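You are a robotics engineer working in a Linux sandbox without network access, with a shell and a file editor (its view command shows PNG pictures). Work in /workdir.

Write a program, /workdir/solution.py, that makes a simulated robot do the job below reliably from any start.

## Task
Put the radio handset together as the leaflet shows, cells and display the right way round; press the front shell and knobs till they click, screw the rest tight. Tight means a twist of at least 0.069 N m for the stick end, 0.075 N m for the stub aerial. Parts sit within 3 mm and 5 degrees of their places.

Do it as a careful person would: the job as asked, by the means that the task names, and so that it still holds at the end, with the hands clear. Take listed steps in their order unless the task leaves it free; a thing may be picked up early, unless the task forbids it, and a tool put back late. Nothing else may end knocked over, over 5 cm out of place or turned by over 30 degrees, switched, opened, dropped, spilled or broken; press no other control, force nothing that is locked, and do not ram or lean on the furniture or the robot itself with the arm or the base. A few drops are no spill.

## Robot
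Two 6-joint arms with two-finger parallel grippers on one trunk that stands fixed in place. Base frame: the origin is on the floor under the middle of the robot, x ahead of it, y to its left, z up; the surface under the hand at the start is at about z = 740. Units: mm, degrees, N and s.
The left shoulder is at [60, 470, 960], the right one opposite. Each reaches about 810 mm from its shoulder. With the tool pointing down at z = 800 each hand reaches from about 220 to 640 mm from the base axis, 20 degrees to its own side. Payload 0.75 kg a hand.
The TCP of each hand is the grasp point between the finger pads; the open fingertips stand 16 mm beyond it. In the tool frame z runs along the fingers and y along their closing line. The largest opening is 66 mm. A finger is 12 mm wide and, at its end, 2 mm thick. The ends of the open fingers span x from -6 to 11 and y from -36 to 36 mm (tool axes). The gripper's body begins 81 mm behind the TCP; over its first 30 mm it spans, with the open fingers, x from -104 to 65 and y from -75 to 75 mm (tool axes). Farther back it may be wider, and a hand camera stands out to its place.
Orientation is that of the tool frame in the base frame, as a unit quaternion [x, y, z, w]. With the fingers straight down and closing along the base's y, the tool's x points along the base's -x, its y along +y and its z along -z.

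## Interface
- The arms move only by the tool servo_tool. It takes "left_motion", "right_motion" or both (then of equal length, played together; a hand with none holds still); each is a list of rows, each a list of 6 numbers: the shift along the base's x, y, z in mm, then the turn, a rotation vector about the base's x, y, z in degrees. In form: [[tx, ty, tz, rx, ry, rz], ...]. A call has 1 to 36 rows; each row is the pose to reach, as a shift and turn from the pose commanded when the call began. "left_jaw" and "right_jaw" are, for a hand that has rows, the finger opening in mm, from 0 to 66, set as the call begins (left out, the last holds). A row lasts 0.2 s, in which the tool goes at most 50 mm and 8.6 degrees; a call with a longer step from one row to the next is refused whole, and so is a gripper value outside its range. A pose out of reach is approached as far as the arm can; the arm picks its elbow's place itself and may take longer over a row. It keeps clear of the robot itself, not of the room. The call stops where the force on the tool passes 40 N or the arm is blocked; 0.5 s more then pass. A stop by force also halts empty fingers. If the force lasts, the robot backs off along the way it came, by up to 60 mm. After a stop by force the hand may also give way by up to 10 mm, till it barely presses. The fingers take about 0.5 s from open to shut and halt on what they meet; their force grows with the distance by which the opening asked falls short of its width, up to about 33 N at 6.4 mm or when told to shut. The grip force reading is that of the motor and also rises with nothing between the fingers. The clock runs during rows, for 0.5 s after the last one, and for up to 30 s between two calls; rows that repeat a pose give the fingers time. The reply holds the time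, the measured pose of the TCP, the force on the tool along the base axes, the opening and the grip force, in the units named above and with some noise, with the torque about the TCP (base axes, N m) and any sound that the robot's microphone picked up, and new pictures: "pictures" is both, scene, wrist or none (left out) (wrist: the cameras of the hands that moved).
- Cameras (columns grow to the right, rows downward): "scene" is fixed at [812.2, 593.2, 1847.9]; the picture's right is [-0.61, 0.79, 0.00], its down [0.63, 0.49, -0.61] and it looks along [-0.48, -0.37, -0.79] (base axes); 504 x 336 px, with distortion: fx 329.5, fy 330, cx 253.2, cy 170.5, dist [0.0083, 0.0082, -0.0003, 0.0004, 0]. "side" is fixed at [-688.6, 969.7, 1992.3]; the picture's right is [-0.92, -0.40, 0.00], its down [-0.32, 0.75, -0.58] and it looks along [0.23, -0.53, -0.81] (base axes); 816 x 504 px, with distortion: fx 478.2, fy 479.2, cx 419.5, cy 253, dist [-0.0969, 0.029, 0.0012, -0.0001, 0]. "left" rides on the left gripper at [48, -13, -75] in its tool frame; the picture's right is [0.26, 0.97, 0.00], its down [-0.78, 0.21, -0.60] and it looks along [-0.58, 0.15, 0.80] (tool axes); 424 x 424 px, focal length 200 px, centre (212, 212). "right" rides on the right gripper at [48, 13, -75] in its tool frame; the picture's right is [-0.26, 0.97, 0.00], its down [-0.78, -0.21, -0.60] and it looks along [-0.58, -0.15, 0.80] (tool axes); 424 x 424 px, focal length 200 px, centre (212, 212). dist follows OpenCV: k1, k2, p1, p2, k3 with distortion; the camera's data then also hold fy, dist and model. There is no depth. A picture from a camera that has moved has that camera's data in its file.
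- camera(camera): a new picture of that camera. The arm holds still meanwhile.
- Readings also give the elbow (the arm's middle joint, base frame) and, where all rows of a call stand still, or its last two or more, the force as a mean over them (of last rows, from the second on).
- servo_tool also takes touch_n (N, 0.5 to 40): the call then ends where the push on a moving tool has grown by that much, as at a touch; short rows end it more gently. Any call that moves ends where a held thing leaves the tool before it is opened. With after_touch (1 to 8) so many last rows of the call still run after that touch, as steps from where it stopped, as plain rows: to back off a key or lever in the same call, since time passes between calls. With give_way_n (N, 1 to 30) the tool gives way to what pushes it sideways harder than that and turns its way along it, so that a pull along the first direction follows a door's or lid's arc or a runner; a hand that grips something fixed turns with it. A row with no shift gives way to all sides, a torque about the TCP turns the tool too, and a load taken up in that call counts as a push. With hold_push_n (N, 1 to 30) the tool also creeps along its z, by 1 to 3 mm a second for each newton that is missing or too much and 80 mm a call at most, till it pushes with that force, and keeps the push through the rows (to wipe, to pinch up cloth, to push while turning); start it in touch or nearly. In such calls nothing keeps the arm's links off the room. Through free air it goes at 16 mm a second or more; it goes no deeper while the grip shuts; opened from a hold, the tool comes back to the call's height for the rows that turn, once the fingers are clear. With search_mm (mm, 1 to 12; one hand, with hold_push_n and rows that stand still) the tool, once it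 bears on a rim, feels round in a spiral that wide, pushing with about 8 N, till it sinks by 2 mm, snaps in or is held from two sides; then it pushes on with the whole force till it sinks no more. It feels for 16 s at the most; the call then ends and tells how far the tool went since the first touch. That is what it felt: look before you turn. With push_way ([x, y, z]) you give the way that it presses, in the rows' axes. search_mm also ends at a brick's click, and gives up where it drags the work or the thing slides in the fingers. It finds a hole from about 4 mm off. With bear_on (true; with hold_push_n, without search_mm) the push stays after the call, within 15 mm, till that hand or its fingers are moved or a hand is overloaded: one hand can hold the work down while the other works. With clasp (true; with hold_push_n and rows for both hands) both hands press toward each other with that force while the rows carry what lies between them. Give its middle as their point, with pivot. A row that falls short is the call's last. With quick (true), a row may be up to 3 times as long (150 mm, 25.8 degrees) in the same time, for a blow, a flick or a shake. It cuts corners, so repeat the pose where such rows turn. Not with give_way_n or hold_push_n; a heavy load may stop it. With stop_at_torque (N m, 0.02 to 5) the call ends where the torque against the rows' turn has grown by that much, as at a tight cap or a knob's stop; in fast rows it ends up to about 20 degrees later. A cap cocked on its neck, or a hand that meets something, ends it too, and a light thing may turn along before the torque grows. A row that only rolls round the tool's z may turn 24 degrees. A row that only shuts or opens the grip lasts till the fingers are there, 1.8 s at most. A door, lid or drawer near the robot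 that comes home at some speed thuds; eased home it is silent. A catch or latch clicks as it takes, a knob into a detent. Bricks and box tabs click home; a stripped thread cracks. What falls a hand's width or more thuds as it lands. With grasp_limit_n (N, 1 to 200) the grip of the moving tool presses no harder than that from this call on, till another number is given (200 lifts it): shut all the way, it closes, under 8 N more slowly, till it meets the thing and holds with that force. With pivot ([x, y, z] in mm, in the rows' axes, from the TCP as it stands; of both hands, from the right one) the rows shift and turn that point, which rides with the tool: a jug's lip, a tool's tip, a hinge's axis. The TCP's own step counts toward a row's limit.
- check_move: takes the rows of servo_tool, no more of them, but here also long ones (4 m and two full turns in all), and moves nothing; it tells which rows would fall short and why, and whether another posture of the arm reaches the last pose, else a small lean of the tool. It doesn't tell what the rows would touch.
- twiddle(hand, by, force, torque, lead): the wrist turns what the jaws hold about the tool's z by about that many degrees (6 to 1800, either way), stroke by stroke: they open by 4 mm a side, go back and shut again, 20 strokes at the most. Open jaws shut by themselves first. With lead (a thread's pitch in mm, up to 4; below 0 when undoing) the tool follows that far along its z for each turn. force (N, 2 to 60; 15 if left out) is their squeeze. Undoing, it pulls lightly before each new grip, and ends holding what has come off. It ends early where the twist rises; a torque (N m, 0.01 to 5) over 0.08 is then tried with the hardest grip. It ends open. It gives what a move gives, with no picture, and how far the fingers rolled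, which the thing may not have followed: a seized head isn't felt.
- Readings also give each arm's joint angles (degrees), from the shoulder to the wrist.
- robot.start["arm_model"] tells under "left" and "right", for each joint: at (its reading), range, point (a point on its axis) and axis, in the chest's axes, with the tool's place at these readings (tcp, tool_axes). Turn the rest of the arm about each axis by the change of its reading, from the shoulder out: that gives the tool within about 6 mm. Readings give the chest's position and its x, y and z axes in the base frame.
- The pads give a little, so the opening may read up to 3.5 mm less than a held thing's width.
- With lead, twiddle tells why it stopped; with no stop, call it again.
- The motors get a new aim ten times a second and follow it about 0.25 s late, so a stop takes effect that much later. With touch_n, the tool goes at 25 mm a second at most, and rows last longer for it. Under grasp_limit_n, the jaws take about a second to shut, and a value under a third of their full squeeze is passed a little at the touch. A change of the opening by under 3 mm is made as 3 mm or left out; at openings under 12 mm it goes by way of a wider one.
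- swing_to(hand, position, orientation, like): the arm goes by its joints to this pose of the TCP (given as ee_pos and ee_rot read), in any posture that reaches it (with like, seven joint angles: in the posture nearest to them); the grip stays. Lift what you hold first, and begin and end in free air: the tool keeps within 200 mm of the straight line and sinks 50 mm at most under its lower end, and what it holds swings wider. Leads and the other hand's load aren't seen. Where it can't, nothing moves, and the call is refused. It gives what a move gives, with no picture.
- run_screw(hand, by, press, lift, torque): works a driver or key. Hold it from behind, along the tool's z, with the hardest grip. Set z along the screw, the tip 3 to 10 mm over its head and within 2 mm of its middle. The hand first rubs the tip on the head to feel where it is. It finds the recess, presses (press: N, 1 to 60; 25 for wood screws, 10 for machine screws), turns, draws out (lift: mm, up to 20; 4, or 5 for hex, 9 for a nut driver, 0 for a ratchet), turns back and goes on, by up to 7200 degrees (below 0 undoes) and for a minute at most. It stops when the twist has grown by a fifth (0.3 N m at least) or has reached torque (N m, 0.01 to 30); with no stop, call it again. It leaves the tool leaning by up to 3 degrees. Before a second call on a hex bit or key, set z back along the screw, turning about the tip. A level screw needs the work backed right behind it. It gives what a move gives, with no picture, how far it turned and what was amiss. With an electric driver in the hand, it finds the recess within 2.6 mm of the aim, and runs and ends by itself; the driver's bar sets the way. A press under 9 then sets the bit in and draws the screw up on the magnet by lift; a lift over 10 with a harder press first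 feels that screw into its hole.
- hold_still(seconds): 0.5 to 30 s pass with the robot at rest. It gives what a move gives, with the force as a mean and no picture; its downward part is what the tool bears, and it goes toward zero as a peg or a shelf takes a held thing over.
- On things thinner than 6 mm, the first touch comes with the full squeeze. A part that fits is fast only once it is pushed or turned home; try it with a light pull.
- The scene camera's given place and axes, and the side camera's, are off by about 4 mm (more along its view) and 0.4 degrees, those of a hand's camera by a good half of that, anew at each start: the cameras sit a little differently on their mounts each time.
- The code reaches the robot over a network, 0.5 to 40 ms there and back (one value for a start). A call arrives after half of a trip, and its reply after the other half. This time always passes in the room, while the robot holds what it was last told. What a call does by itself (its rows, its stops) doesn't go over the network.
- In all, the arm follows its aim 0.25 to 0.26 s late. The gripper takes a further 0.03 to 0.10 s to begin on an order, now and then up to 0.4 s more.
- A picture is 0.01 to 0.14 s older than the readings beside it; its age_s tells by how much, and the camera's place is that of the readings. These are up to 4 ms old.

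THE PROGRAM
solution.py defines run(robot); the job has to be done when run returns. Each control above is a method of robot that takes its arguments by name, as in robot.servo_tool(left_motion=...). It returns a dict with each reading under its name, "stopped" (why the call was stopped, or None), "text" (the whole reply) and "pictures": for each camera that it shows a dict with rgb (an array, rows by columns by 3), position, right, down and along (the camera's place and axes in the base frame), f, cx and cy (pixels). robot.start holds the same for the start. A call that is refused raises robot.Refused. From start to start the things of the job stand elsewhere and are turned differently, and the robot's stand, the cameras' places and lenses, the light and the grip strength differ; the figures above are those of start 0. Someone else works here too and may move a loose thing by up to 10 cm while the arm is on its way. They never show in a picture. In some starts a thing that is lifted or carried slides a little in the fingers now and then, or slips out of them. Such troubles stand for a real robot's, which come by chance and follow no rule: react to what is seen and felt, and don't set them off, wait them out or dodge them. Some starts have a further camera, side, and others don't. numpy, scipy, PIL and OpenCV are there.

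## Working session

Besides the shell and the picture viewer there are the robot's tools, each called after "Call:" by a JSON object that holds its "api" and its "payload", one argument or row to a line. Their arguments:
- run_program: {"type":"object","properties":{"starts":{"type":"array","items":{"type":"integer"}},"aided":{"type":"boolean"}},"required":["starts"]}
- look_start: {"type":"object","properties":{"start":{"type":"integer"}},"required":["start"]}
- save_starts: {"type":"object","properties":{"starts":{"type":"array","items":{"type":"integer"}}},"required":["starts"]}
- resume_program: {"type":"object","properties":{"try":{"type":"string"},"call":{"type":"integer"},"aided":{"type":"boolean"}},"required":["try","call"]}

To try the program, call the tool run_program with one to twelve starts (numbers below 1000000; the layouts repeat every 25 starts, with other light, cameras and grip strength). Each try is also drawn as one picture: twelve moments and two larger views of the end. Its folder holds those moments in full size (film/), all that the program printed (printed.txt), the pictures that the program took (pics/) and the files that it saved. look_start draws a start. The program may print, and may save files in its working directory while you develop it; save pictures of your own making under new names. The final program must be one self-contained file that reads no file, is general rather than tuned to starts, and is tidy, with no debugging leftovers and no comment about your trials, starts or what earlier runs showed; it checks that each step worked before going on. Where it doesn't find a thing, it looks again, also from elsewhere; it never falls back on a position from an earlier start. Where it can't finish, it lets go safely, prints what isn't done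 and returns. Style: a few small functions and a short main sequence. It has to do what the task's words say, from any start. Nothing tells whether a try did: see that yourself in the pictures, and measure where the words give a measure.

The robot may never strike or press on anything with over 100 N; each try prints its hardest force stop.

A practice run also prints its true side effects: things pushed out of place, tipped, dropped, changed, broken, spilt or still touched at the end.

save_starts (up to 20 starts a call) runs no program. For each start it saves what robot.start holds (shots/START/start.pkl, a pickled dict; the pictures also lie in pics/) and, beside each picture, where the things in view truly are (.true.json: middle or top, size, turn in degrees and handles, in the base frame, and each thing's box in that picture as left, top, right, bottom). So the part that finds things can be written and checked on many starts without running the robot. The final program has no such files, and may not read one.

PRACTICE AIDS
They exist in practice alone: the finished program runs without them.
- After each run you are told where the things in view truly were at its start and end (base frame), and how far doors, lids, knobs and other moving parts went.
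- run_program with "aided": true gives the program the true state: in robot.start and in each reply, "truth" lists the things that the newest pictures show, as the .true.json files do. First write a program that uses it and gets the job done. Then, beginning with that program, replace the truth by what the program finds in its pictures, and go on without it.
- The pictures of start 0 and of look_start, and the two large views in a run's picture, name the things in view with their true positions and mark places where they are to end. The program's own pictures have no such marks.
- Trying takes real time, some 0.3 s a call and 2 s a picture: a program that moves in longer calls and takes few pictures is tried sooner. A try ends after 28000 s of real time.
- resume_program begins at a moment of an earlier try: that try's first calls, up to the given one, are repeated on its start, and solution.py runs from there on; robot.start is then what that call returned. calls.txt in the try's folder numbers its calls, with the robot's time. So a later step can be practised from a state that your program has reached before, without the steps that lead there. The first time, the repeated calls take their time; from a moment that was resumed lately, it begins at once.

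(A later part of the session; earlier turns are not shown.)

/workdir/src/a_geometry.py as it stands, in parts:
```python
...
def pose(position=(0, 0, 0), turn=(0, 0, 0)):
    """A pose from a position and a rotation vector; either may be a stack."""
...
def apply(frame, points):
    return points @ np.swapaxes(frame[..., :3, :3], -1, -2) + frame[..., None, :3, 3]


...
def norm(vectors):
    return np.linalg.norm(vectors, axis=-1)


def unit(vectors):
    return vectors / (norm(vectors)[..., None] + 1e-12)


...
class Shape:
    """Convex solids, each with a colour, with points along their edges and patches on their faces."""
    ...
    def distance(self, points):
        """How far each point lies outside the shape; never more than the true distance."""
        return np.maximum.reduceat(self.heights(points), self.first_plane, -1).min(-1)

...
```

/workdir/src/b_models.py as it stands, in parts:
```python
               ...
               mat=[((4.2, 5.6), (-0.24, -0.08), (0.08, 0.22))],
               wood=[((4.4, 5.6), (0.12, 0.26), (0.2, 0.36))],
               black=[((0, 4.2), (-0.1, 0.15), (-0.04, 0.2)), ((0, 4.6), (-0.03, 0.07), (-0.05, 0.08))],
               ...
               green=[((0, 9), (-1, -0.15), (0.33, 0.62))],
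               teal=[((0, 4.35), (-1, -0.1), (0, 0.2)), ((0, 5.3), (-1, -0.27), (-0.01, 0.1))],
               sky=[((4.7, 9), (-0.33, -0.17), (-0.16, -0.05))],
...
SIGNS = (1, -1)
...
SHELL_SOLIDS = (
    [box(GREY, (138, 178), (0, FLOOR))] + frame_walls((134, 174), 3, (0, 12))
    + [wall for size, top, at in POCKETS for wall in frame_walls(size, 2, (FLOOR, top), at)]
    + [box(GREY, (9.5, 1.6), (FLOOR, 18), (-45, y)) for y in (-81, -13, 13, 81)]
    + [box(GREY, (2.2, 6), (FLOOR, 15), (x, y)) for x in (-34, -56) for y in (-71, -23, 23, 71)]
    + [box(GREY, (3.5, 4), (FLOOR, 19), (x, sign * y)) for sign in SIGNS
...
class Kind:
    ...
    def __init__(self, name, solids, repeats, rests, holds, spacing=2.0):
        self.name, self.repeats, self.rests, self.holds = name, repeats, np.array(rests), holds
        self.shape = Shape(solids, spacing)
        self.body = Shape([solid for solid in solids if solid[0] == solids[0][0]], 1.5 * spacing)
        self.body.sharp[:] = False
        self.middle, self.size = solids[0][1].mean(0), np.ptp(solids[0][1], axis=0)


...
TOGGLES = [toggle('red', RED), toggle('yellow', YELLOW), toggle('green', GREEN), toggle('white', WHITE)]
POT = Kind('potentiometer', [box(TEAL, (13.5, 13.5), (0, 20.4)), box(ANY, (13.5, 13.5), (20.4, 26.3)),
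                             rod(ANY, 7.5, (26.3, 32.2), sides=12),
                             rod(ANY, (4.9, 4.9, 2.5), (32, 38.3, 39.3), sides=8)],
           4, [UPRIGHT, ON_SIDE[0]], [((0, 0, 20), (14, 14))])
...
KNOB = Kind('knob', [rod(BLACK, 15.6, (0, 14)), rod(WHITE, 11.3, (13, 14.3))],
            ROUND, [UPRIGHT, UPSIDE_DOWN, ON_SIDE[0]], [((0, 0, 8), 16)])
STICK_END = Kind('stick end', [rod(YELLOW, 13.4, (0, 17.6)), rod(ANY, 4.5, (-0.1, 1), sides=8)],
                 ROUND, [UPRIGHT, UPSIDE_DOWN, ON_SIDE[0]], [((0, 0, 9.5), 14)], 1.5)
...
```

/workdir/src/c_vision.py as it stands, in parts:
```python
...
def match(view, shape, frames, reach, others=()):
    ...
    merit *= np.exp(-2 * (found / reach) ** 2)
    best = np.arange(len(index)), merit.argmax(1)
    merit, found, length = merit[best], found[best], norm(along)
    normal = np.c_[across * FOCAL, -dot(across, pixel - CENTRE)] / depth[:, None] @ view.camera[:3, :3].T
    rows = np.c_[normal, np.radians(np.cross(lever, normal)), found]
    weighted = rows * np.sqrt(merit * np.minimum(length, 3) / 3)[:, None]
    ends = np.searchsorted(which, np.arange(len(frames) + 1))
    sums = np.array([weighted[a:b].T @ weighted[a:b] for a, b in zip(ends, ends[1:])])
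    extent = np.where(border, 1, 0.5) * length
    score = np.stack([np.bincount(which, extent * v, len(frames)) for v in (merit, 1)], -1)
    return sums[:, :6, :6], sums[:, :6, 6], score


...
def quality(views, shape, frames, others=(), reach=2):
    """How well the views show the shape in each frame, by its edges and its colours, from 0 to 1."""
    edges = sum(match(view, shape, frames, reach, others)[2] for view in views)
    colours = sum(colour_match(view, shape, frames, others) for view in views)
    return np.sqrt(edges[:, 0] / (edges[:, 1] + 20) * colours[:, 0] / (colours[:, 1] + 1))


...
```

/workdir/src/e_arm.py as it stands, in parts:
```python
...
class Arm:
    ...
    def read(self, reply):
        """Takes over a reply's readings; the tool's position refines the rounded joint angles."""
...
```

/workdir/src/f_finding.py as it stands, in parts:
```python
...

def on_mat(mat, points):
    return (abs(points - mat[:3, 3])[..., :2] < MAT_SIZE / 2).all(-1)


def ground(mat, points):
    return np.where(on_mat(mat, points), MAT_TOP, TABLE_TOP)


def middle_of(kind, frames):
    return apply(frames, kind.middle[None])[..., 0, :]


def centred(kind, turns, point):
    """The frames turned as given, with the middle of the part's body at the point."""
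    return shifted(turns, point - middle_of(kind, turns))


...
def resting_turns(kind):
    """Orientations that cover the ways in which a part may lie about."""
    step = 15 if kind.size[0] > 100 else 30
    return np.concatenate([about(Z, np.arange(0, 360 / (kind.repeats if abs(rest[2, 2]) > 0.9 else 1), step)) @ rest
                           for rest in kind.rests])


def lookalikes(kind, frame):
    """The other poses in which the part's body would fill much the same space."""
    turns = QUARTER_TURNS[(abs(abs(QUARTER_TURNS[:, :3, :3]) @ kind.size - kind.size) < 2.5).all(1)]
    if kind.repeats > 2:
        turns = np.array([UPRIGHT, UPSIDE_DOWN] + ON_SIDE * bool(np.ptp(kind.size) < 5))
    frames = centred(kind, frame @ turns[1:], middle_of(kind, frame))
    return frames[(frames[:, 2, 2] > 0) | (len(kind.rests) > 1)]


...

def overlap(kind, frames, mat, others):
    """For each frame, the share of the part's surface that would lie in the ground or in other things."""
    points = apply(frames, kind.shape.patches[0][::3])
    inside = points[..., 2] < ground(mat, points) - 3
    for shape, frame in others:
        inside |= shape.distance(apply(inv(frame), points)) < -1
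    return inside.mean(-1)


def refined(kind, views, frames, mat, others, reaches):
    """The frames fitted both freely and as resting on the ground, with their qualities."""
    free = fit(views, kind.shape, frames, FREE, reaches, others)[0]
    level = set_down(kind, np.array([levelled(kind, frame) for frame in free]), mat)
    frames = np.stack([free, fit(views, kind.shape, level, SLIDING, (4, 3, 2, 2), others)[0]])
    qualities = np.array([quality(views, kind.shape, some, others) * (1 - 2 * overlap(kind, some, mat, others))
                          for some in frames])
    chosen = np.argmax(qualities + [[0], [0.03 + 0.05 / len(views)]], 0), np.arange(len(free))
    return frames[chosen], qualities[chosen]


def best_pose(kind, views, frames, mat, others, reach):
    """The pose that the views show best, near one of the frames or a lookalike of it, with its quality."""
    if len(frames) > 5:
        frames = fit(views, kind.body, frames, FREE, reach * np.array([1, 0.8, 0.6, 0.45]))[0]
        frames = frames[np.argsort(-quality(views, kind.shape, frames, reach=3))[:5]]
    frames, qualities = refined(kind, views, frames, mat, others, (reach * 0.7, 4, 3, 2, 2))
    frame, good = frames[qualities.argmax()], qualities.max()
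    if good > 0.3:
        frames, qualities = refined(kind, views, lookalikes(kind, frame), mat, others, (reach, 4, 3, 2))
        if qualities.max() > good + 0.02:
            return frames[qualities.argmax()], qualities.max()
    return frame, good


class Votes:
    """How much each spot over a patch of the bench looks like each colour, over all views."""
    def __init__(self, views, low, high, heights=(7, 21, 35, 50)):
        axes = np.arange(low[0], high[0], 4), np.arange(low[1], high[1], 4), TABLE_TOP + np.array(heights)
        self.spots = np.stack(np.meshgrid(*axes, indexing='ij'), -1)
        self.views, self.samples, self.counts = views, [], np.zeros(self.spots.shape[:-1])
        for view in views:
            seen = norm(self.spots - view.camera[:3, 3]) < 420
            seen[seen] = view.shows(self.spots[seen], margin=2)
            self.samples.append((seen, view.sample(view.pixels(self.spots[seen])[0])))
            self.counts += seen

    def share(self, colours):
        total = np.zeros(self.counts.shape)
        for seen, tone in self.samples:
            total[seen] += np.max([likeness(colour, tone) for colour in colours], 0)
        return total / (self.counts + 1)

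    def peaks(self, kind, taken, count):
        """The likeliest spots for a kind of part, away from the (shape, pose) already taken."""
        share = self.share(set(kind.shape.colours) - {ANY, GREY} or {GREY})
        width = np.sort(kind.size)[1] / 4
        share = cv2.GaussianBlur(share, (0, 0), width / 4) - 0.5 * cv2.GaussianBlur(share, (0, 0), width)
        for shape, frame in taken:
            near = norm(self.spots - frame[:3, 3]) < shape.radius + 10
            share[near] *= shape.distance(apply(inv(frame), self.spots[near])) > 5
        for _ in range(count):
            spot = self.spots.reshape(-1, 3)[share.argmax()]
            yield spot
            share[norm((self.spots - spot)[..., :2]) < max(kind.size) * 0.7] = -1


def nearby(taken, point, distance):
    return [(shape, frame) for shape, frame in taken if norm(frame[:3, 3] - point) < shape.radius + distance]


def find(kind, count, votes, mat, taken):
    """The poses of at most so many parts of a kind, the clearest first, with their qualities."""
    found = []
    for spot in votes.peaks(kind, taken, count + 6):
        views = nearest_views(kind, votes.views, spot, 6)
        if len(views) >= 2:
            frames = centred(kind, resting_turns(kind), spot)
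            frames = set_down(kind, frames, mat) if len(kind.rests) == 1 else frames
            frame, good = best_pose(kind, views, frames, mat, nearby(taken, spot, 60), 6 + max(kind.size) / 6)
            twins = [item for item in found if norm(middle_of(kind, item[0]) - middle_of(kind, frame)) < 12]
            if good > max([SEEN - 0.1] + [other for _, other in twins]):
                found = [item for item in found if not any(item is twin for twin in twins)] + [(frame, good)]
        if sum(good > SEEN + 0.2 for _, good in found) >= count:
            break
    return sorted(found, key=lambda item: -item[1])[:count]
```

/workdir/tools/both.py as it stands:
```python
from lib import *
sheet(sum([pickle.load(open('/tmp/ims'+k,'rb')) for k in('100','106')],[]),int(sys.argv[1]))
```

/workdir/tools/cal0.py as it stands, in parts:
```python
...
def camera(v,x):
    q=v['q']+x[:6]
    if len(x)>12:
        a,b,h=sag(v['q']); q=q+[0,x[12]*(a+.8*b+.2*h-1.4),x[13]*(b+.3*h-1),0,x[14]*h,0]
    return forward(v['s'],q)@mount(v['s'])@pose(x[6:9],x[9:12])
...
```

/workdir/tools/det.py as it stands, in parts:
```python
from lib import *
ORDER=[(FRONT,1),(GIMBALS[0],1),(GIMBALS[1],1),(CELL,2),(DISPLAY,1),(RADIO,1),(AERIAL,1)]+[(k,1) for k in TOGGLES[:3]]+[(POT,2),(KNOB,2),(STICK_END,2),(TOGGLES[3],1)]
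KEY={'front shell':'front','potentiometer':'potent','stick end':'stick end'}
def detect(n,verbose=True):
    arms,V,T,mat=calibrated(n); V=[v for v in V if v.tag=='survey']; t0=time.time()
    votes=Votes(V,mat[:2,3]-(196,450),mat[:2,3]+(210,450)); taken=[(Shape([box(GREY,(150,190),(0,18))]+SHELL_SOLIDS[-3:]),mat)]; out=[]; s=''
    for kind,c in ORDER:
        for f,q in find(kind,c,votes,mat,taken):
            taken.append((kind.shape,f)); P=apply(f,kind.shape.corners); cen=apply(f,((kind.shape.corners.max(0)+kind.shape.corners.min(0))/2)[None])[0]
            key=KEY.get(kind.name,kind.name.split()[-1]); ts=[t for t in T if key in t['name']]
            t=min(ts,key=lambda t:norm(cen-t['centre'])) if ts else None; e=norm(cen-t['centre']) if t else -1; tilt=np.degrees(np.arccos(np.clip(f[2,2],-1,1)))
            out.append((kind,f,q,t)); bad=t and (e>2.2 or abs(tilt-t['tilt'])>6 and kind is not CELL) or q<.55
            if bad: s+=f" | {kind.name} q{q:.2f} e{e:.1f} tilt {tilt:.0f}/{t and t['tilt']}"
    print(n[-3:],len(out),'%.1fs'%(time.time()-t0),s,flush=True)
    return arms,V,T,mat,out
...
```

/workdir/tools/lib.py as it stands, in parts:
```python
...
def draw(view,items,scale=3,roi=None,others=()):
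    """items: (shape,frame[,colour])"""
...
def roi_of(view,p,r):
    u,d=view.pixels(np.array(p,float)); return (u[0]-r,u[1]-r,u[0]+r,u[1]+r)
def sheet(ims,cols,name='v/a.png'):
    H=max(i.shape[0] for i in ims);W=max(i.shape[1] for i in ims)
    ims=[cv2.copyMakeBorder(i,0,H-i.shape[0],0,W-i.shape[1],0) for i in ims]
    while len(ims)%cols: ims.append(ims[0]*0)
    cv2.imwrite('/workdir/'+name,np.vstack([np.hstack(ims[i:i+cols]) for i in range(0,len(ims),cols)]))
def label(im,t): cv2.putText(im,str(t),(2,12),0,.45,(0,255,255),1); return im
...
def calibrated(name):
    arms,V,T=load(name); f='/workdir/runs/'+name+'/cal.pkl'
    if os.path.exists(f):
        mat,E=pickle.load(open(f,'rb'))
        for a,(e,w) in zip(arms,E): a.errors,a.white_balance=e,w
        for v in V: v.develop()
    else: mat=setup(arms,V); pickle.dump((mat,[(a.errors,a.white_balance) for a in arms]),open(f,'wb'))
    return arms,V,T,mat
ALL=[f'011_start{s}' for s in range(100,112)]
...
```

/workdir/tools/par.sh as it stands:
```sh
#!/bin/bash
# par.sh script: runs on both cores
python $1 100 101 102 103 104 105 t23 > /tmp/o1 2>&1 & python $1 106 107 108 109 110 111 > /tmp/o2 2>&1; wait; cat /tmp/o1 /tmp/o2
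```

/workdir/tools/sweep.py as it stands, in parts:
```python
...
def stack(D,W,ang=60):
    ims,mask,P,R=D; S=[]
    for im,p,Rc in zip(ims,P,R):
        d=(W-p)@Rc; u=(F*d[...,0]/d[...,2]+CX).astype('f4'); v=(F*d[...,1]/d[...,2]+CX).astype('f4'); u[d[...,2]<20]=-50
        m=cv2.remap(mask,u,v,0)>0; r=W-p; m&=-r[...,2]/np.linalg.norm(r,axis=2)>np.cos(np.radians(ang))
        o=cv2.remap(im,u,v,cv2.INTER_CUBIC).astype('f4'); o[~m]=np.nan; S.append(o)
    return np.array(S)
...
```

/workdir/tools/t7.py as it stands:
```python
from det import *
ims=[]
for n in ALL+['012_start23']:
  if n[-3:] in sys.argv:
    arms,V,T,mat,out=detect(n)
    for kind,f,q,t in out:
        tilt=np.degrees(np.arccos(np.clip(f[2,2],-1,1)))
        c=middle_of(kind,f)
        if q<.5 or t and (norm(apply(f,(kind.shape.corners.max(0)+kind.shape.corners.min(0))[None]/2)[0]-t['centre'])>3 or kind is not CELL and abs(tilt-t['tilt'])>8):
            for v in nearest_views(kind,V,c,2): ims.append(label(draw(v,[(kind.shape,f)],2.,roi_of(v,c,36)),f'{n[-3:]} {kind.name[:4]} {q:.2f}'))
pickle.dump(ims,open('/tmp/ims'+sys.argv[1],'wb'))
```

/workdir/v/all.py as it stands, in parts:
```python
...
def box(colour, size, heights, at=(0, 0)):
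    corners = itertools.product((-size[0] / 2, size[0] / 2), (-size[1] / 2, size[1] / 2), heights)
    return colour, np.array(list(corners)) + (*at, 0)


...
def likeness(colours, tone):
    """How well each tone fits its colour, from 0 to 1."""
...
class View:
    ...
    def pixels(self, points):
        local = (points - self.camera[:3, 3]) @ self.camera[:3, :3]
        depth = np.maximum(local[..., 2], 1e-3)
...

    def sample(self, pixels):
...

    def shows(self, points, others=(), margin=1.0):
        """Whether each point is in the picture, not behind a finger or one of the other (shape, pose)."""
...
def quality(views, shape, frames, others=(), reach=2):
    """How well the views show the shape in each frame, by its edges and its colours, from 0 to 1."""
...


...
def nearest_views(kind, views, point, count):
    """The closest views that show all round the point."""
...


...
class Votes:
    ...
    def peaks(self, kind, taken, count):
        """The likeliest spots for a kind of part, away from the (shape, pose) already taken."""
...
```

View /workdir/v/a.png

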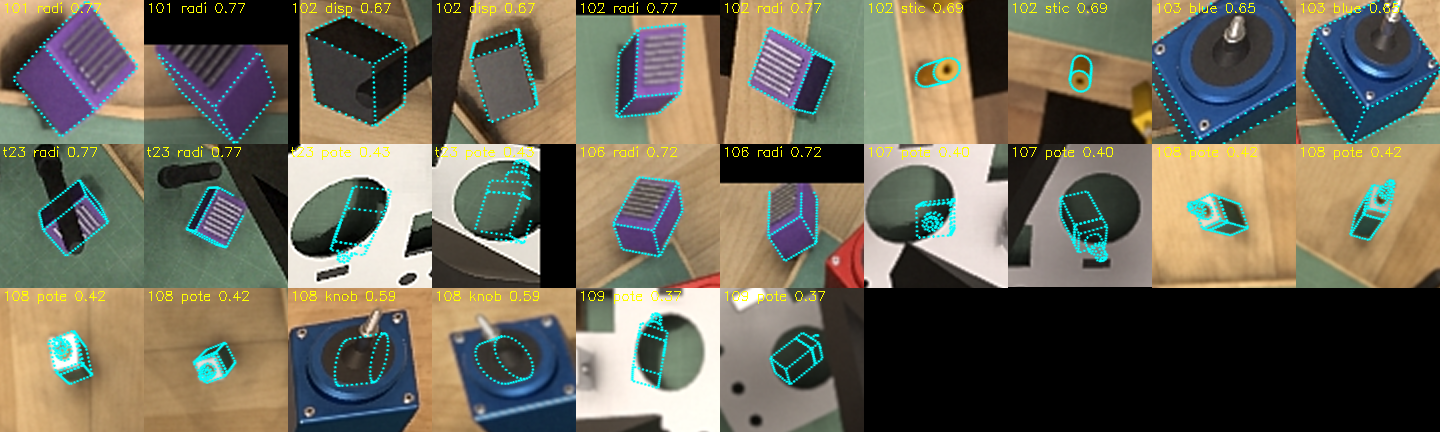

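```bash
cd /workdir; python - <<'E'
p='src/c_vision.py'; s=open(p).read()
s=s.replace('''    extent = np.where(border, 1, 0.5) * length
    score = np.stack([np.bincount(which, extent * v, len(frames)) for v in (merit, 1)], -1)
''','''    main = border & (shape.colours[index] == shape.solids[0][0])
    credit = np.where(main, merit, 0.5 * (merit - 0.3))
    score = np.stack([np.bincount(which, length * v, len(frames)) for v in (credit, main)], -1)
''')
s=s.replace("np.sqrt(edges[:, 0] / (edges[:, 1] + 20)","np.sqrt(edges[:, 0].clip(0) / (edges[:, 1] + 20)")
s=s.replace("by its edges and its colours, from 0 to 1.","by its edges and its colours; about 0 to 1.")
open(p,'w').write(s)
p='src/f_finding.py'; s=open(p).read()
a=s.index('def overlap('); b=s.index('def refined(')
s=s[:a]+'''def plausibility(kind, frames, mat, others):
    """Less than 1 for each frame in which the part would float, or lie in the ground or in other things."""
    corners, points = apply(frames, kind.shape.corners), apply(frames, kind.shape.patches[0][::3])
    gap = (corners[..., 2] - ground(mat, corners, 3)).min(-1)
    inside = np.zeros(points.shape[:-1], bool)
    for shape, frame in others:
        inside |= shape.distance(apply(inv(frame), points)) < -1
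    return np.interp(gap, (-10, -2.5, 6, 12), (0.3, 1, 1, 0.7)) * (1 - 2 * inside.mean(-1))


'''+s[b:]
s=s.replace("(1 - 2 * overlap(kind, some, mat, others))","plausibility(kind, some, mat, others)")
s=s.replace('''def on_mat(mat, points):
    return (abs(points - mat[:3, 3])[..., :2] < MAT_SIZE / 2).all(-1)


def ground(mat, points):
    return np.where(on_mat(mat, points), MAT_TOP, TABLE_TOP)
''','''def ground(mat, points, inset=0):
    """The height of the mat or the table under each point."""
    return np.where((abs(points - mat[:3, 3])[..., :2] < MAT_SIZE / 2 - inset).all(-1), MAT_TOP, TABLE_TOP)
''')
s=s.replace('''    frames = centred(kind, frame @ turns[1:], middle_of(kind, frame))
    return frames[(frames[:, 2, 2] > 0) | (len(kind.rests) > 1)]
''','''    return centred(kind, frame @ turns[np.trace(turns, axis1=1, axis2=2) < 3], middle_of(kind, frame))
''')
open(p,'w').write(s)
E
cd tools; cat > t8.py <<'E'
from det import *
import collections
R=collections.defaultdict(list)
G=lambda a,s: cv2.GaussianBlur(a,(0,0),s)
for n in ALL+['012_start23']:
  if n[-3:] in sys.argv:
    arms,V,T,mat=calibrated(n); V=[v for v in V if v.tag=='survey']
    votes=Votes(V,mat[:2,3]-(196,450),mat[:2,3]+(210,450)); S=votes.spots
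    bg=votes.share([GREEN_MAT,WOOD])*(votes.counts+1)/np.maximum(votes.counts,1)
    fr=find(FRONT,1,votes,mat,[])[0][0]
    base=np.ones(S.shape[:-1],bool)
    base&=FRONT.shape.distance(apply(inv(fr),S))>5
    base&=(abs(S-mat[:3,3])[...,:2]>(80,100)).any(-1)
    base&=S[...,2]>ground(mat,S)
    for kind,key,before in((POT,'potent',('cell','radio','display','gimbal','toggle','aerial')),(KNOB,'knob',('cell','radio','display','gimbal','toggle','aerial','potent')),(STICK_END,'stick end',('cell','radio','display','gimbal','toggle','aerial','potent')),(DISPLAY,'display',('cell','gimbal'))):
        ok=base.copy()
        for t in T:
            if any(b in t['name'] for b in before) and 'size' in t: ok&=norm((S-t['centre'])[...,:2])>(max(t['size'][:2])*.6+5)
        ok&=norm((S-mat[:3,3]-(35,-290,0))[...,:2])>14
        sh=votes.share(set(kind.shape.colours)-{ANY,GREY}); w=np.sort(kind.size)[1]/4
        hull=np.exp(-bg/.15)*(votes.counts>=2)
        for name,sc in dict(old=G(sh,w/4)-.5*G(sh,w),hull=G(hull,w/4)-.5*G(hull,w),prod=G(sh*hull,w/4)-.5*G(sh*hull,w),prod1=G(sh*hull,w/4)-G(sh*hull,w*.7),sq=G(np.sqrt(sh)*hull,w/4)-.8*G(np.sqrt(sh)*hull,w*.7),diff=G(sh*(1-bg)**2,w/4)-.8*G(sh*(1-bg)**2,w*.7)).items():
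            sc=np.where(ok,sc,-1); P=[]
            for k in range(15):
                p=S.reshape(-1,3)[sc.argmax()]; P.append(p); sc[norm((S-p)[...,:2])<max(kind.size)*.7]=-1
            for t in T:
                if key in t['name']:
                    d=norm((np.array(P)-t['centre'])[:,:2])<max(kind.size)/2+1; R[key,name].append(int(d.argmax()) if d.any() else 99)
for k,v in R.items(): print(k,v)
E
./par.sh t8.py
```

```text
('potent', 'old') [0, 1, 0, 1, 0, 13, 0, 10, 0, 1, 0, 1, 99, 0]
('potent', 'hull') [8, 99, 99, 99, 99, 99, 2, 99, 99, 99, 1, 2, 99, 99]
('potent', 'prod') [0, 1, 0, 13, 0, 7, 0, 3, 1, 0, 0, 1, 6, 0]
('potent', 'prod1') [0, 1, 0, 10, 0, 6, 0, 3, 1, 0, 0, 1, 5, 0]
('potent', 'sq') [0, 1, 3, 99, 0, 7, 0, 5, 1, 0, 0, 1, 7, 0]
('potent', 'diff') [0, 1, 0, 2, 0, 8, 0, 1, 1, 0, 0, 1, 9, 0]
('knob', 'old') [0, 1, 0, 1, 0, 1, 0, 1, 0, 1, 0, 1, 1, 0]
('knob', 'hull') [9, 8, 99, 99, 99, 99, 99, 14, 99, 99, 99, 99, 99, 14]
('knob', 'prod') [3, 5, 99, 99, 99, 99, 99, 99, 99, 99, 99, 99, 99, 13]
('knob', 'prod1') [1, 2, 4, 0, 1, 0, 1, 0, 2, 1, 2, 1, 2, 1]
('knob', 'sq') [2, 1, 99, 0, 6, 5, 2, 0, 13, 7, 99, 99, 3, 1]
('knob', 'diff') [0, 1, 1, 0, 0, 1, 1, 0, 1, 0, 0, 1, 2, 0]
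('stick end', 'old') [4, 0, 0, 1, 2, 1, 1, 0, 1, 0, 1, 0, 1, 0]
('stick end', 'hull') [4, 10, 2, 99, 0, 99, 99, 1, 99, 99, 2, 0, 3, 2]
('stick end', 'prod') [3, 2, 0, 2, 1, 4, 1, 0, 1, 2, 1, 0, 1, 0]
('stick end', 'prod1') [5, 1, 0, 2, 1, 3, 1, 0, 1, 2, 1, 0, 0, 1]
('stick end', 'sq') [5, 3, 0, 2, 1, 3, 1, 0, 1, 2, 1, 0, 0, 1]
('stick end', 'diff') [4, 0, 0, 1, 1, 3, 1, 0, 2, 1, 1, 0, 1, 0]
('display', 'old') [0, 0, 0, 0, 0, 0, 0]
('display', 'hull') [99, 99, 3, 99, 99, 99, 99]
('display', 'prod') [99, 99, 1, 99, 99, 99, 99]
('display', 'prod1') [6, 5, 1, 99, 6, 13, 11]
('display', 'sq') [99, 99, 1, 99, 99, 99, 99]
('display', 'diff') [1, 0, 0, 0, 0, 1, 3]
('potent', 'old') [0, 2, 0, 4, 5, 0, 0, 6, 2, 0, 1, 3]
('potent', 'hull') [99, 99, 99, 99, 99, 99, 99, 99, 99, 0, 99, 99]
('potent', 'prod') [0, 1, 0, 1, 2, 99, 0, 10, 99, 0, 0, 99]
('potent', 'prod1') [0, 1, 0, 1, 1, 99, 0, 9, 99, 0, 0, 99]
('potent', 'sq') [0, 1, 0, 2, 4, 99, 0, 99, 99, 0, 0, 99]
('potent', 'diff') [0, 1, 0, 1, 0, 10, 0, 3, 99, 0, 0, 7]
('knob', 'old') [1, 0, 0, 1, 0, 1, 1, 0, 1, 0, 1, 0]
('knob', 'hull') [99, 11, 99, 99, 12, 5, 99, 9, 99, 99, 99, 6]
('knob', 'prod') [99, 7, 99, 99, 99, 7, 99, 0, 99, 99, 99, 5]
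('knob', 'prod1') [1, 0, 0, 3, 1, 0, 2, 0, 1, 0, 1, 0]
('knob', 'sq') [1, 0, 11, 13, 3, 1, 4, 0, 5, 2, 1, 0]
('knob', 'diff') [1, 0, 0, 1, 0, 1, 1, 0, 1, 0, 1, 0]
('stick end', 'old') [0, 1, 1, 0, 0, 1, 1, 0, 1, 0, 1, 0]
('stick end', 'hull') [0, 3, 0, 3, 99, 99, 9, 2, 0, 1, 99, 0]
('stick end', 'prod') [0, 1, 0, 1, 0, 1, 1, 0, 0, 1, 2, 0]
('stick end', 'prod1') [0, 1, 0, 1, 0, 1, 1, 0, 0, 1, 2, 0]
('stick end', 'sq') [0, 1, 0, 1, 0, 1, 1, 0, 0, 1, 2, 0]
('stick end', 'diff') [0, 1, 0, 1, 0, 1, 1, 0, 1, 0, 1, 0]
('display', 'old') [0, 0, 0, 0, 0, 0]
('display', 'hull') [99, 99, 6, 2, 11, 99]
('display', 'prod') [1, 11, 0, 0, 0, 0]
('display', 'prod1') [1, 1, 0, 0, 0, 0]
('display', 'sq') [1, 99, 0, 0, 0, 2]
('display', 'diff') [1, 0, 0, 0, 0, 0]
```

```bash
cd /workdir/tools; cat > t6.py <<'E'
from det import *
ims=[]
for n,k in [('011_start102',1),('011_start103',1),('012_start23',0),('011_start108',1),('011_start110',0),('011_start111',1),('011_start109',1)]:
    arms,V,T,mat=calibrated(n); V=[v for v in V if v.tag=='survey']; t=[t for t in T if 'potent' in t['name']][k]
    c=np.array(t['centre']); f=pose((*c[:2],t['foot_top_z'][0]),(0,0,t['yaw'])); print(n,t['tilt'],c-mat[:3,3],end=' ')
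    W=nearest_views(POT,V,c,8); out=[]
    for v in W:
        ims.append(draw(v,[],2.5,roi_of(v,c,24)))
        P,N,C=POT.shape.patches; w=apply(f,P); ok=(C==TEAL)&(dot(N@f[:3,:3].T,unit(v.camera[:3,3]-w))>.3)
        if ok.any(): out.append(np.median(v.sample(v.pixels(w[ok])[0]),0))
    print(*np.array(out)[:5]); ims+=[ims[-1]*0]*(8-len(W))
sheet(ims,8)
E
python t6.py
```

```text
011_start102 0 [ -69. -374.    6.] [4.35 0.03 0.21] [ 4.27 -0.21  0.13] [4.31 0.04 0.22] [4.29 0.02 0.17] [4.29 0.02 0.22]
011_start103 0 [-112. -375.    6.] [ 4.51 -0.18  0.15] [ 4.6  -0.14  0.15]
012_start23 0 [ -60. -357.    6.] [ 4.18 -0.23  0.12] [ 4.4  -0.01  0.17]
011_start108 0 [  70. -361.    6.] [ 4.56 -0.03  0.21] [ 4.37 -0.18  0.13] [ 4.46 -0.05  0.16] [4.4  0.04 0.22]
011_start110 0 [-180.   21.    6.] [ 4.47 -0.25  0.13] [4.47 0.01 0.23] [ 4.62 -0.03  0.21] [ 4.27 -0.09  0.2 ] [ 4.38 -0.11  0.22]
011_start111 0 [ 178. -323.    6.] [ 4.25 -0.32  0.07] [ 4.2  -0.11  0.18] [ 4.26 -0.1   0.15] [ 4.25 -0.12  0.15]
011_start109 0 [ -86. -355.    6.] [ 4.26 -0.01  0.23] [ 4.31 -0.16  0.13] [4.24 0.01 0.23] [ 4.15 -0.14  0.15]
```

View /workdir/v/a.png

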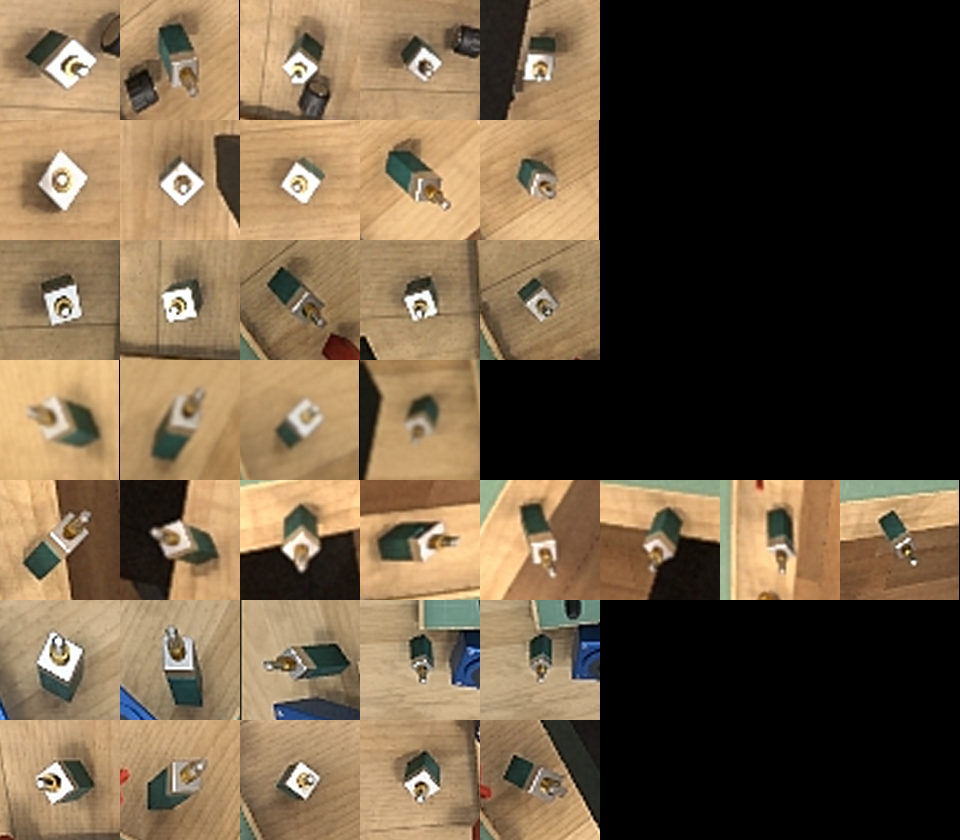

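```bash
cd /workdir; python - <<'E'
p='src/b_models.py'; s=open(p).read()
s=s.replace("teal=[((0, 4.35), (-1, -0.1), (0, 0.2)),","teal=[((0, 4.45), (-1, -0.02), (0, 0.22)),")
s=s.replace("box(ANY, (13.5, 13.5), (20.4, 26.3)),\n","box(ANY, (13.5, 13.5), (20.4, 26.1)),\n                             box(WHITE, (12.5, 12.5), (26, 26.3)),")
s=s.replace("(26, 26.3)),                             rod","(26, 26.3)), rod")
open(p,'w').write(s)
p='src/f_finding.py'; s=open(p).read()
s=s.replace('''            self.counts += seen
''','''            self.counts += seen
        self.bare = self.share([GREEN_MAT, WOOD])
''')
s=s.replace("return total / (self.counts + 1)","return total / (self.counts + 0.5)")
s=s.replace('''or {GREY})
''','''or {GREY}) * (1 - self.bare) ** 2
''').replace("- 0.5 * cv2.GaussianBlur(share, (0, 0), width)","- 0.7 * cv2.GaussianBlur(share, (0, 0), width * 0.8)")
open(p,'w').write(s)
p='/workdir/tools/det.py'; s=open(p).read()
s=s.replace("[(POT,2),(KNOB,2),(STICK_END,2),(TOGGLES[3],1)]","[(TOGGLES[3],1),(KNOB,2),(POT,2),(STICK_END,2)]")
open(p,'w').write(s)
E
cd tools; ./par.sh t7.py; python both.py 10
```

```text
100 16 19.3s 
101 17 15.3s 
102 17 16.7s  | cell q0.57 e10.8 tilt 90/172 | display q0.71 e0.5 tilt 180/90 | stick end q0.71 e1.3 tilt 9/180
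103 16 16.2s 
104 17 17.2s  | blue gimbal q0.90 e2.4 tilt 21/21
105 18 14.8s 
t23 17 17.7s 
106 18 13.6s  | potentiometer q0.41 e203.7 tilt 0/0
107 16 19.4s 
108 16 17.0s 
109 16 11.7s  | cell q0.75 e2.6 tilt 92/158
110 17 16.0s 
111 17 13.9s 
```

View /workdir/v/a.png

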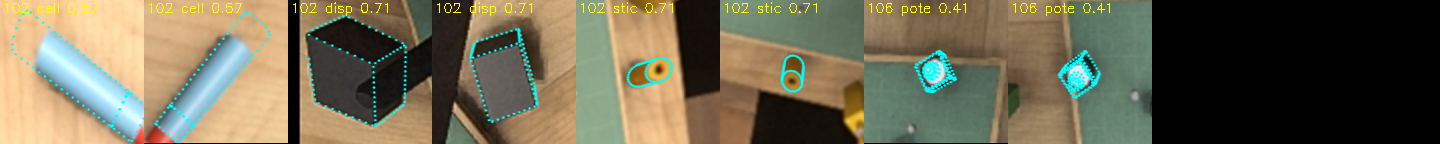

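```bash
cd /workdir/tools; python - <<'E'
p='/workdir/tools/det.py'; s=open(p).read()
s=s.replace("        for f,q in find(kind,c,votes,mat,taken):","        res=find(kind,c,votes,mat,taken); s+=f' MISS {kind.name}'*(c-len(res))\n        if 'q' in sys.argv: s+=' '+kind.name[:4]+''.join(' %d'%(100*q) for _,q in res)\n        for f,q in res:")
open(p,'w').write(s)
E
sed -i 's/t23 >/t23 $2 >/; s/111 >/111 $2 >/' par.sh; ./par.sh det.py q
```

```text
100 16 16.6s  fron 97 red  91 blue 83 cell 83 82 MISS display disp radi 93 aeri 84 red  81 yell 77 gree 78 whit 89 knob 77 56 MISS potentiometer pote 99 stic 77 69
101 17 13.6s  fron 96 red  86 blue 83 cell 81 78 disp 71 radi 82 aeri 80 red  75 yell 85 gree 82 whit 66 knob 70 65 MISS potentiometer pote 97 stic 77 74
102 17 16.0s  fron 98 red  90 blue 90 cell 77 57 | cell q0.57 e10.8 tilt 90/172 disp 70 | display q0.71 e0.5 tilt 180/90 radi 86 aeri 85 red  76 yell 85 gree 90 whit 87 knob 77 66 MISS potentiometer pote 111 stic 71 70 | stick end q0.71 e1.3 tilt 9/180
103 16 15.6s  fron 98 red  83 blue 87 cell 84 76 MISS display disp radi 99 aeri 88 red  80 yell 85 gree 93 whit 65 knob 70 67 MISS potentiometer pote 115 stic 81 74
104 17 17.0s  fron 105 red  98 blue 90 | blue gimbal q0.90 e2.4 tilt 21/21 cell 86 80 disp 55 radi 85 aeri 82 red  92 yell 88 gree 71 whit 87 knob 68 66 MISS potentiometer pote 116 stic 71 70
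105 18 14.0s  fron 99 red  93 blue 76 cell 75 75 disp 65 radi 94 aeri 83 red  91 yell 77 gree 89 whit 88 knob 70 67 pote 85 83 stic 83 77
t23 17 16.6s  fron 105 red  100 blue 97 cell 88 74 disp 82 radi 87 aeri 89 red  93 yell 93 gree 92 whit 64 knob 79 78 MISS potentiometer pote 108 stic 85 84
106 18 11.7s  fron 95 red  86 blue 87 cell 81 79 disp 69 radi 80 aeri 81 red  71 yell 86 gree 75 whit 76 knob 72 67 pote 116 40 | potentiometer q0.41 e203.7 tilt 0/0 stic 88 82
107 16 18.4s  fron 101 red  96 blue 89 cell 73 72 disp 64 radi 94 aeri 81 red  74 yell 85 gree 69 whit 76 knob 70 61 MISS potentiometer MISS potentiometer pote stic 71 68
108 16 16.8s  fron 99 red  89 blue 83 cell 82 77 disp 68 radi 85 aeri 79 red  77 yell 79 gree 59 whit 86 knob 60 58 MISS potentiometer MISS potentiometer pote stic 70 61
109 16 12.0s  fron 94 red  97 blue 72 cell 80 74 | cell q0.75 e2.6 tilt 92/158 disp 75 radi 97 aeri 89 red  92 yell 84 gree 82 whit 77 knob 78 72 MISS potentiometer MISS potentiometer pote stic 83 76
110 17 15.4s  fron 106 red  97 blue 81 cell 87 78 disp 69 radi 90 aeri 84 red  77 yell 91 gree 84 whit 58 knob 65 64 MISS potentiometer pote 100 stic 88 76
111 17 13.4s  fron 99 red  98 blue 93 cell 81 68 disp 74 radi 93 aeri 88 red  90 yell 95 gree 88 whit 88 knob 74 71 MISS potentiometer pote 129 stic 82 75
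```

```bash
cd /workdir/tools; cat > t6.py <<'E'
from det import *
ims=[]
for n,kind in [('011_start108',POT),('011_start109',POT),('011_start100',DISPLAY)]:
    arms,V,T,mat=calibrated(n); V=[v for v in V if v.tag=='survey']
    votes=Votes(V,mat[:2,3]-(196,450),mat[:2,3]+(210,450))
    taken=[(Shape([box(GREY,(150,190),(0,18))]+SHELL_SOLIDS[-3:]),mat),(FRONT.shape,find(FRONT,1,votes,mat,[])[0][0])]
    sh=votes.share(set(kind.shape.colours)-{ANY,GREY})*(1-votes.bare)**2
    row=[]
    for a in (sh.max(-1),1-votes.bare[...,1]):
        im=cv2.cvtColor(cv2.resize((a*255).astype(np.uint8),None,fx=3,fy=3,interpolation=0),8)
        to=lambda p:tuple(((p[:2]-votes.spots[0,0,0,:2])[::-1]*.75+1).astype(int))
        for i,p in enumerate(votes.peaks(kind,taken,14)): cv2.putText(im,str(i),to(p),0,.4,(0,255,255))
        for t in T:
            if kind.name[:6] in t['name']: cv2.circle(im,to(np.array(t['centre'])),14,(0,0,255))
        ims.append(im)
sheet(ims,2)
E
python t6.py
```

```text
(no output)
```

View /workdir/v/a.png

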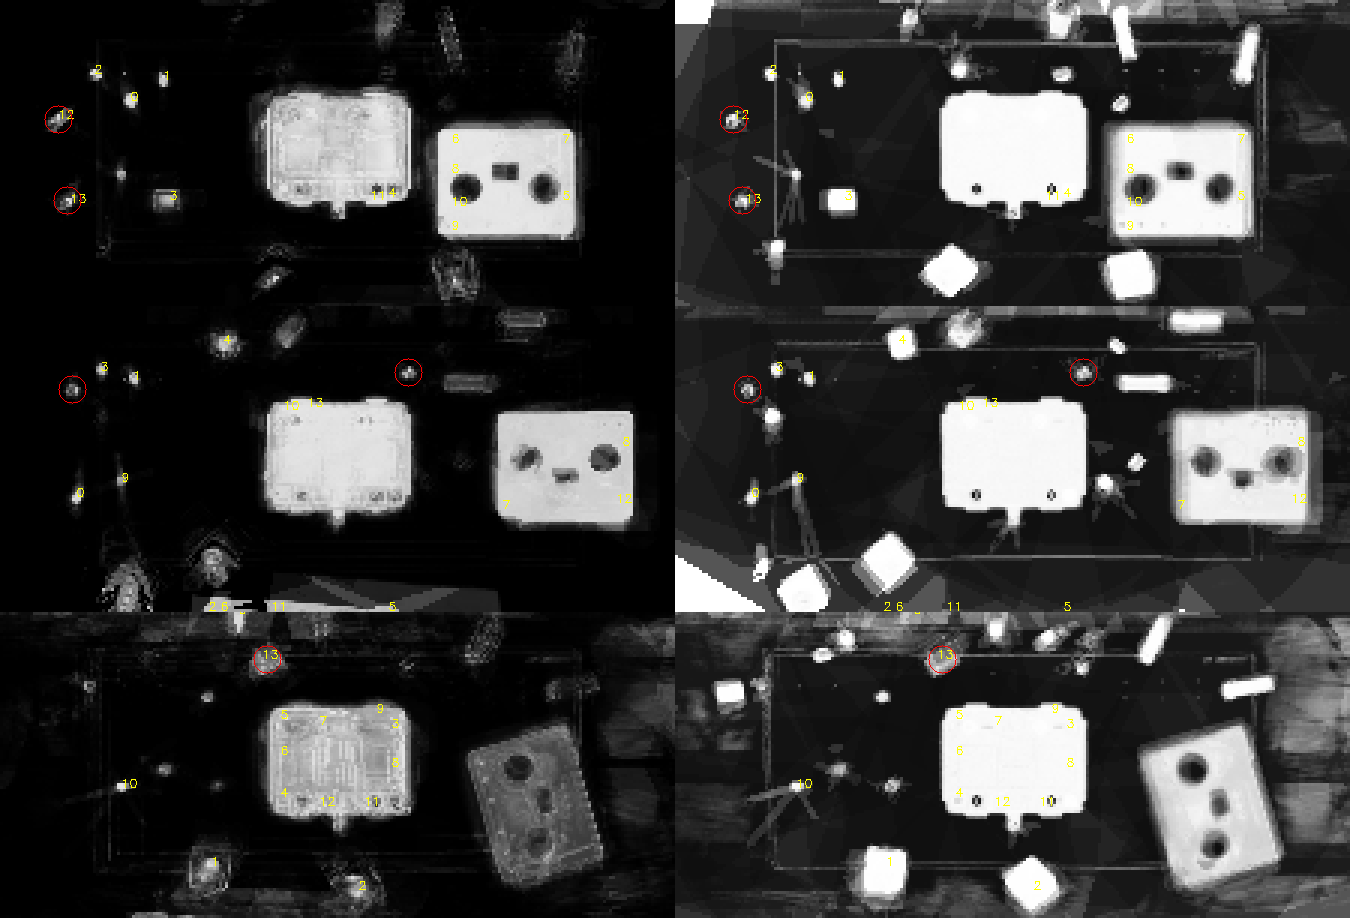

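```bash
cd /workdir; python - <<'E'
p='src/f_finding.py'; s=open(p).read()
s=s.replace('''        for shape, frame in taken:
            near = norm(self.spots - frame[:3, 3]) < shape.radius + 10
            share[near] *= shape.distance(apply(inv(frame), self.spots[near])) > 5
''','''        free = np.ones(share.shape, bool)
        for shape, frame in taken:
            near = norm(self.spots - frame[:3, 3]) < shape.radius + 10
            free[near] &= shape.distance(apply(inv(frame), self.spots[near])) > 5
        share *= free * (self.spots[..., 2] > ground(mat, self.spots)) * np.where(free.all(-1), 1, 0.3)[..., None]
''').replace("def peaks(self, kind, taken, count)","def peaks(self, kind, mat, taken, count)").replace("votes.peaks(kind, taken,","votes.peaks(kind, mat, taken,")
open(p,'w').write(s)
E
cd tools; ./par.sh det.py; cat > t6.py <<'E'
from det import *
for n in ALL+['012_start23']:
    arms,V,T,mat=calibrated(n); V=[v for v in V if v.tag=='survey']; out=[]
    P=np.random.rand(400,3)*(260,130,0)+mat[:3,3]+(-170,430,-14)
    x=np.vstack([v.sample(v.pixels(P)[0])[v.shows(P,margin=3)&(v.pixels(P)[1]<420)] for v in V]); print(n[-3:],*np.percentile(x,[3,50,97],axis=0).T,(likeness(WOOD,x)<.5).mean().round(2),arms[1].white_balance)
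E
python t6.py
```

```text
100 18 12.4s 
101 17 11.0s  MISS potentiometer
102 18 13.6s  | cell q0.57 e10.8 tilt 90/172 | display q0.71 e0.5 tilt 180/90 | stick end q0.71 e1.3 tilt 9/180
103 18 9.9s 
104 18 14.9s  | blue gimbal q0.90 e2.4 tilt 21/21
105 18 10.9s 
t23 18 14.2s 
106 18 9.2s 
107 18 16.7s 
108 18 14.0s 
109 17 11.3s  | cell q0.75 e2.6 tilt 92/158 MISS potentiometer
110 18 14.0s 
111 18 10.9s 
100 [5.21 5.37 5.47] [0.   0.11 0.2 ] [0.2  0.26 0.31] 0.28 [0.92 1.   1.06]
101 [5.19 5.32 5.41] [0.16 0.19 0.22] [0.26 0.28 0.32] 0.0 [1.   1.   0.97]
102 [5.22 5.35 5.45] [0.13 0.19 0.22] [0.24 0.27 0.3 ] 0.01 [1.01 1.   1.01]
103 [5.   5.35 5.45] [0.06 0.13 0.2 ] [0.2  0.26 0.3 ] 0.04 [0.99 1.   1.01]
104 [5.17 5.32 5.46] [0.15 0.19 0.23] [0.24 0.27 0.31] 0.01 [1.09 1.   0.97]
105 [5.36 5.47 5.54] [0.04 0.12 0.21] [0.21 0.26 0.3 ] 0.12 [1.03 1.   0.99]
106 [4.71 5.08 5.23] [0.17 0.2  0.23] [0.24 0.27 0.3 ] 0.0 [1.03 1.   0.99]
107 [5.06 5.3  5.43] [0.12 0.18 0.21] [0.24 0.27 0.31] 0.0 [0.98 1.   0.99]
108 [4.87 5.15 5.34] [0.15 0.2  0.23] [0.24 0.28 0.32] 0.0 [0.92 1.   1.14]
109 [5.1  5.37 5.48] [0.05 0.17 0.21] [0.25 0.28 0.32] 0.04 [0.98 1.   1.01]
110 [4.96 5.36 5.5 ] [0.05 0.17 0.21] [0.23 0.27 0.32] 0.04 [1.   1.   1.01]
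111 [4.9  5.29 5.41] [0.19 0.21 0.23] [0.25 0.28 0.31] 0.0 [1.04 1.   0.97]
t23 [5.08 5.33 5.45] [0.15 0.2  0.23] [0.24 0.27 0.31] 0.0 [1.03 1.   1.04]
```

```bash
cd /workdir; python - <<'E'
p='src/b_models.py'; s=open(p).read()
s=s.replace("wood=[((4.4, 5.6), (0.12, 0.26), (0.2, 0.36))]","wood=[((4.4, 5.6), (0.12, 0.26), (0.2, 0.36)), ((5.35, 9), (0, 0.2), (0.2, 0.32))]")
open(p,'w').write(s)
p='src/f_finding.py'; s=open(p).read()
s=s.replace('''    return centred(kind, frame @ turns[np.trace(turns, axis1=1, axis2=2) < 3], middle_of(kind, frame))
''','''    turned = centred(kind, frame @ turns[np.trace(turns, axis1=1, axis2=2) < 3], middle_of(kind, frame))
    return np.concatenate([turned, frame @ pose(np.outer(SIGNS, Z) * kind.size[2] / 5)])
''')
open(p,'w').write(s)
E
cd tools; cat > t6.py <<'E'
from det import *
import lib
ims=[]
for n in ['011_start101','011_start109']:
    arms,V,T,mat,out=detect(n)
    votes=Votes(V,mat[:2,3]-(196,450),mat[:2,3]+(210,450))
    taken=[(Shape([box(GREY,(150,190),(0,18))]+SHELL_SOLIDS[-3:]),mat)]+[(k.shape,f) for k,f,q,t in out if k not in(POT,STICK_END)]
    print([t['centre'] for t in T if 'potent' in t['name']])
    for p in votes.peaks(POT,mat,taken,8):
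        W=nearest_views(POT,V,p,6); f,q=best_pose(POT,W,centred(POT,resting_turns(POT),p),mat,nearby(taken,p,60),9); print(p,round(q,2),end='; ')
        ims.append(label(draw(W[0],[(POT.shape,f)],2.5,roi_of(W[0],p,30)),round(q,2)))
sheet(ims,8)
E
python t6.py
```

```text
101 18 12.4s 
[[621.0, -341.0, 747.0], [396.0, -109.0, 760.0]]
[ 624. -332.  747.] 0.97; [ 768. -128.  761.] 0.0; [ 768. -104.  761.] 0.0; [768.  -8. 790.] 0.06; [768. -36. 775.] 0.0; [744. -84. 790.] 0.0; [ 768. -152.  761.] 0.0; [ 400. -108.  761.] 0.9; 109 17 14.3s  | cell q0.75 e2.6 tilt 92/158 MISS potentiometer
[[451.0, 23.0, 774.0], [474.0, -425.0, 760.0]]
[ 768. -244.  775.] 0.0; [ 768. -228.  775.] 0.0; [768.  -4. 790.] 0.0; [ 768. -160.  775.] 0.0; [452.  20. 761.] 1.14; [ 756. -236.  790.] 0.0; [768. -76. 790.] 0.0; [768. -20. 790.] 0.0; 
```

View /workdir/v/a.png

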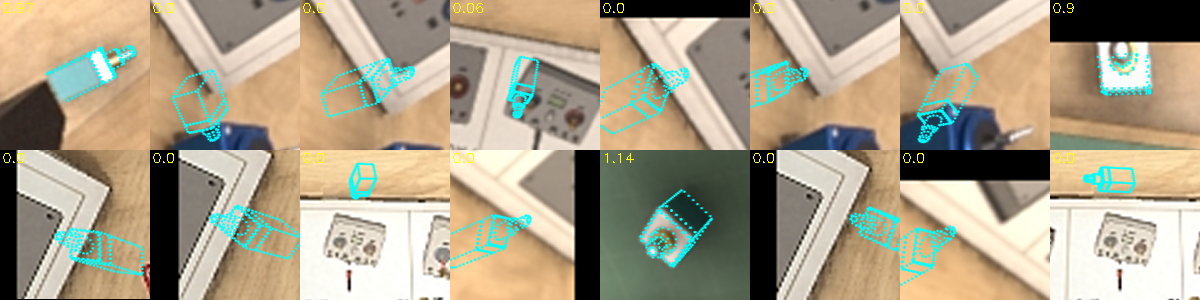

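```bash
cd /workdir; python - <<'E'
p='src/f_finding.py'; s=open(p).read()
s=s.replace('''        share = self.share(set(kind.shape.colours) - {ANY, GREY} or {GREY}) * (1 - self.bare) ** 2
''','''        body = self.share([kind.colour]).max(-1, keepdims=True)
        share = self.share(set(kind.shape.colours) - {ANY}) * np.sqrt(body) * (1 - self.bare) ** 2
''')
s=s.replace('''        frames = frames[np.argsort(-quality(views, kind.shape, frames, reach=3))[:5]]
''','''        qualities = quality(views, kind.shape, frames, reach=3)
        if qualities.max() < 0.2:
            return frames[0], 0
        frames = frames[np.argsort(-qualities)[:5]]
''').replace("count + 6","count + 10")
open(p,'w').write(s)
p='src/b_models.py'; s=open(p).read()
s=s.replace('''        self.body = Shape([solid for solid in solids if solid[0] == solids[0][0]], 1.5 * spacing)
        self.body.sharp[:] = False
        self.middle, self.size = solids[0][1].mean(0), np.ptp(solids[0][1], axis=0)
''','''        self.colour, corners = solids[0]
        self.middle, self.size = corners.mean(0), np.ptp(corners, axis=0)
        self.body = Shape([solid for solid in solids if solid[0] == self.colour], 1.5 * spacing)
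        self.body.sharp[:] = False
''')
open(p,'w').write(s)
E
cd tools; ./par.sh det.py
```

```text
100 18 15.5s 
101 18 12.8s 
102 18 13.4s  | display q0.71 e0.5 tilt 180/90 | stick end q0.71 e1.3 tilt 9/180
103 18 12.6s  | blue gimbal q0.85 e2.2 tilt 20/19
104 18 17.8s  | blue gimbal q0.90 e2.4 tilt 21/21
105 18 12.2s 
t23 18 19.2s 
106 18 12.7s 
107 18 20.7s 
108 18 17.9s 
109 18 13.2s  | cell q0.75 e2.6 tilt 92/158
110 18 18.7s 
111 18 12.0s 
```

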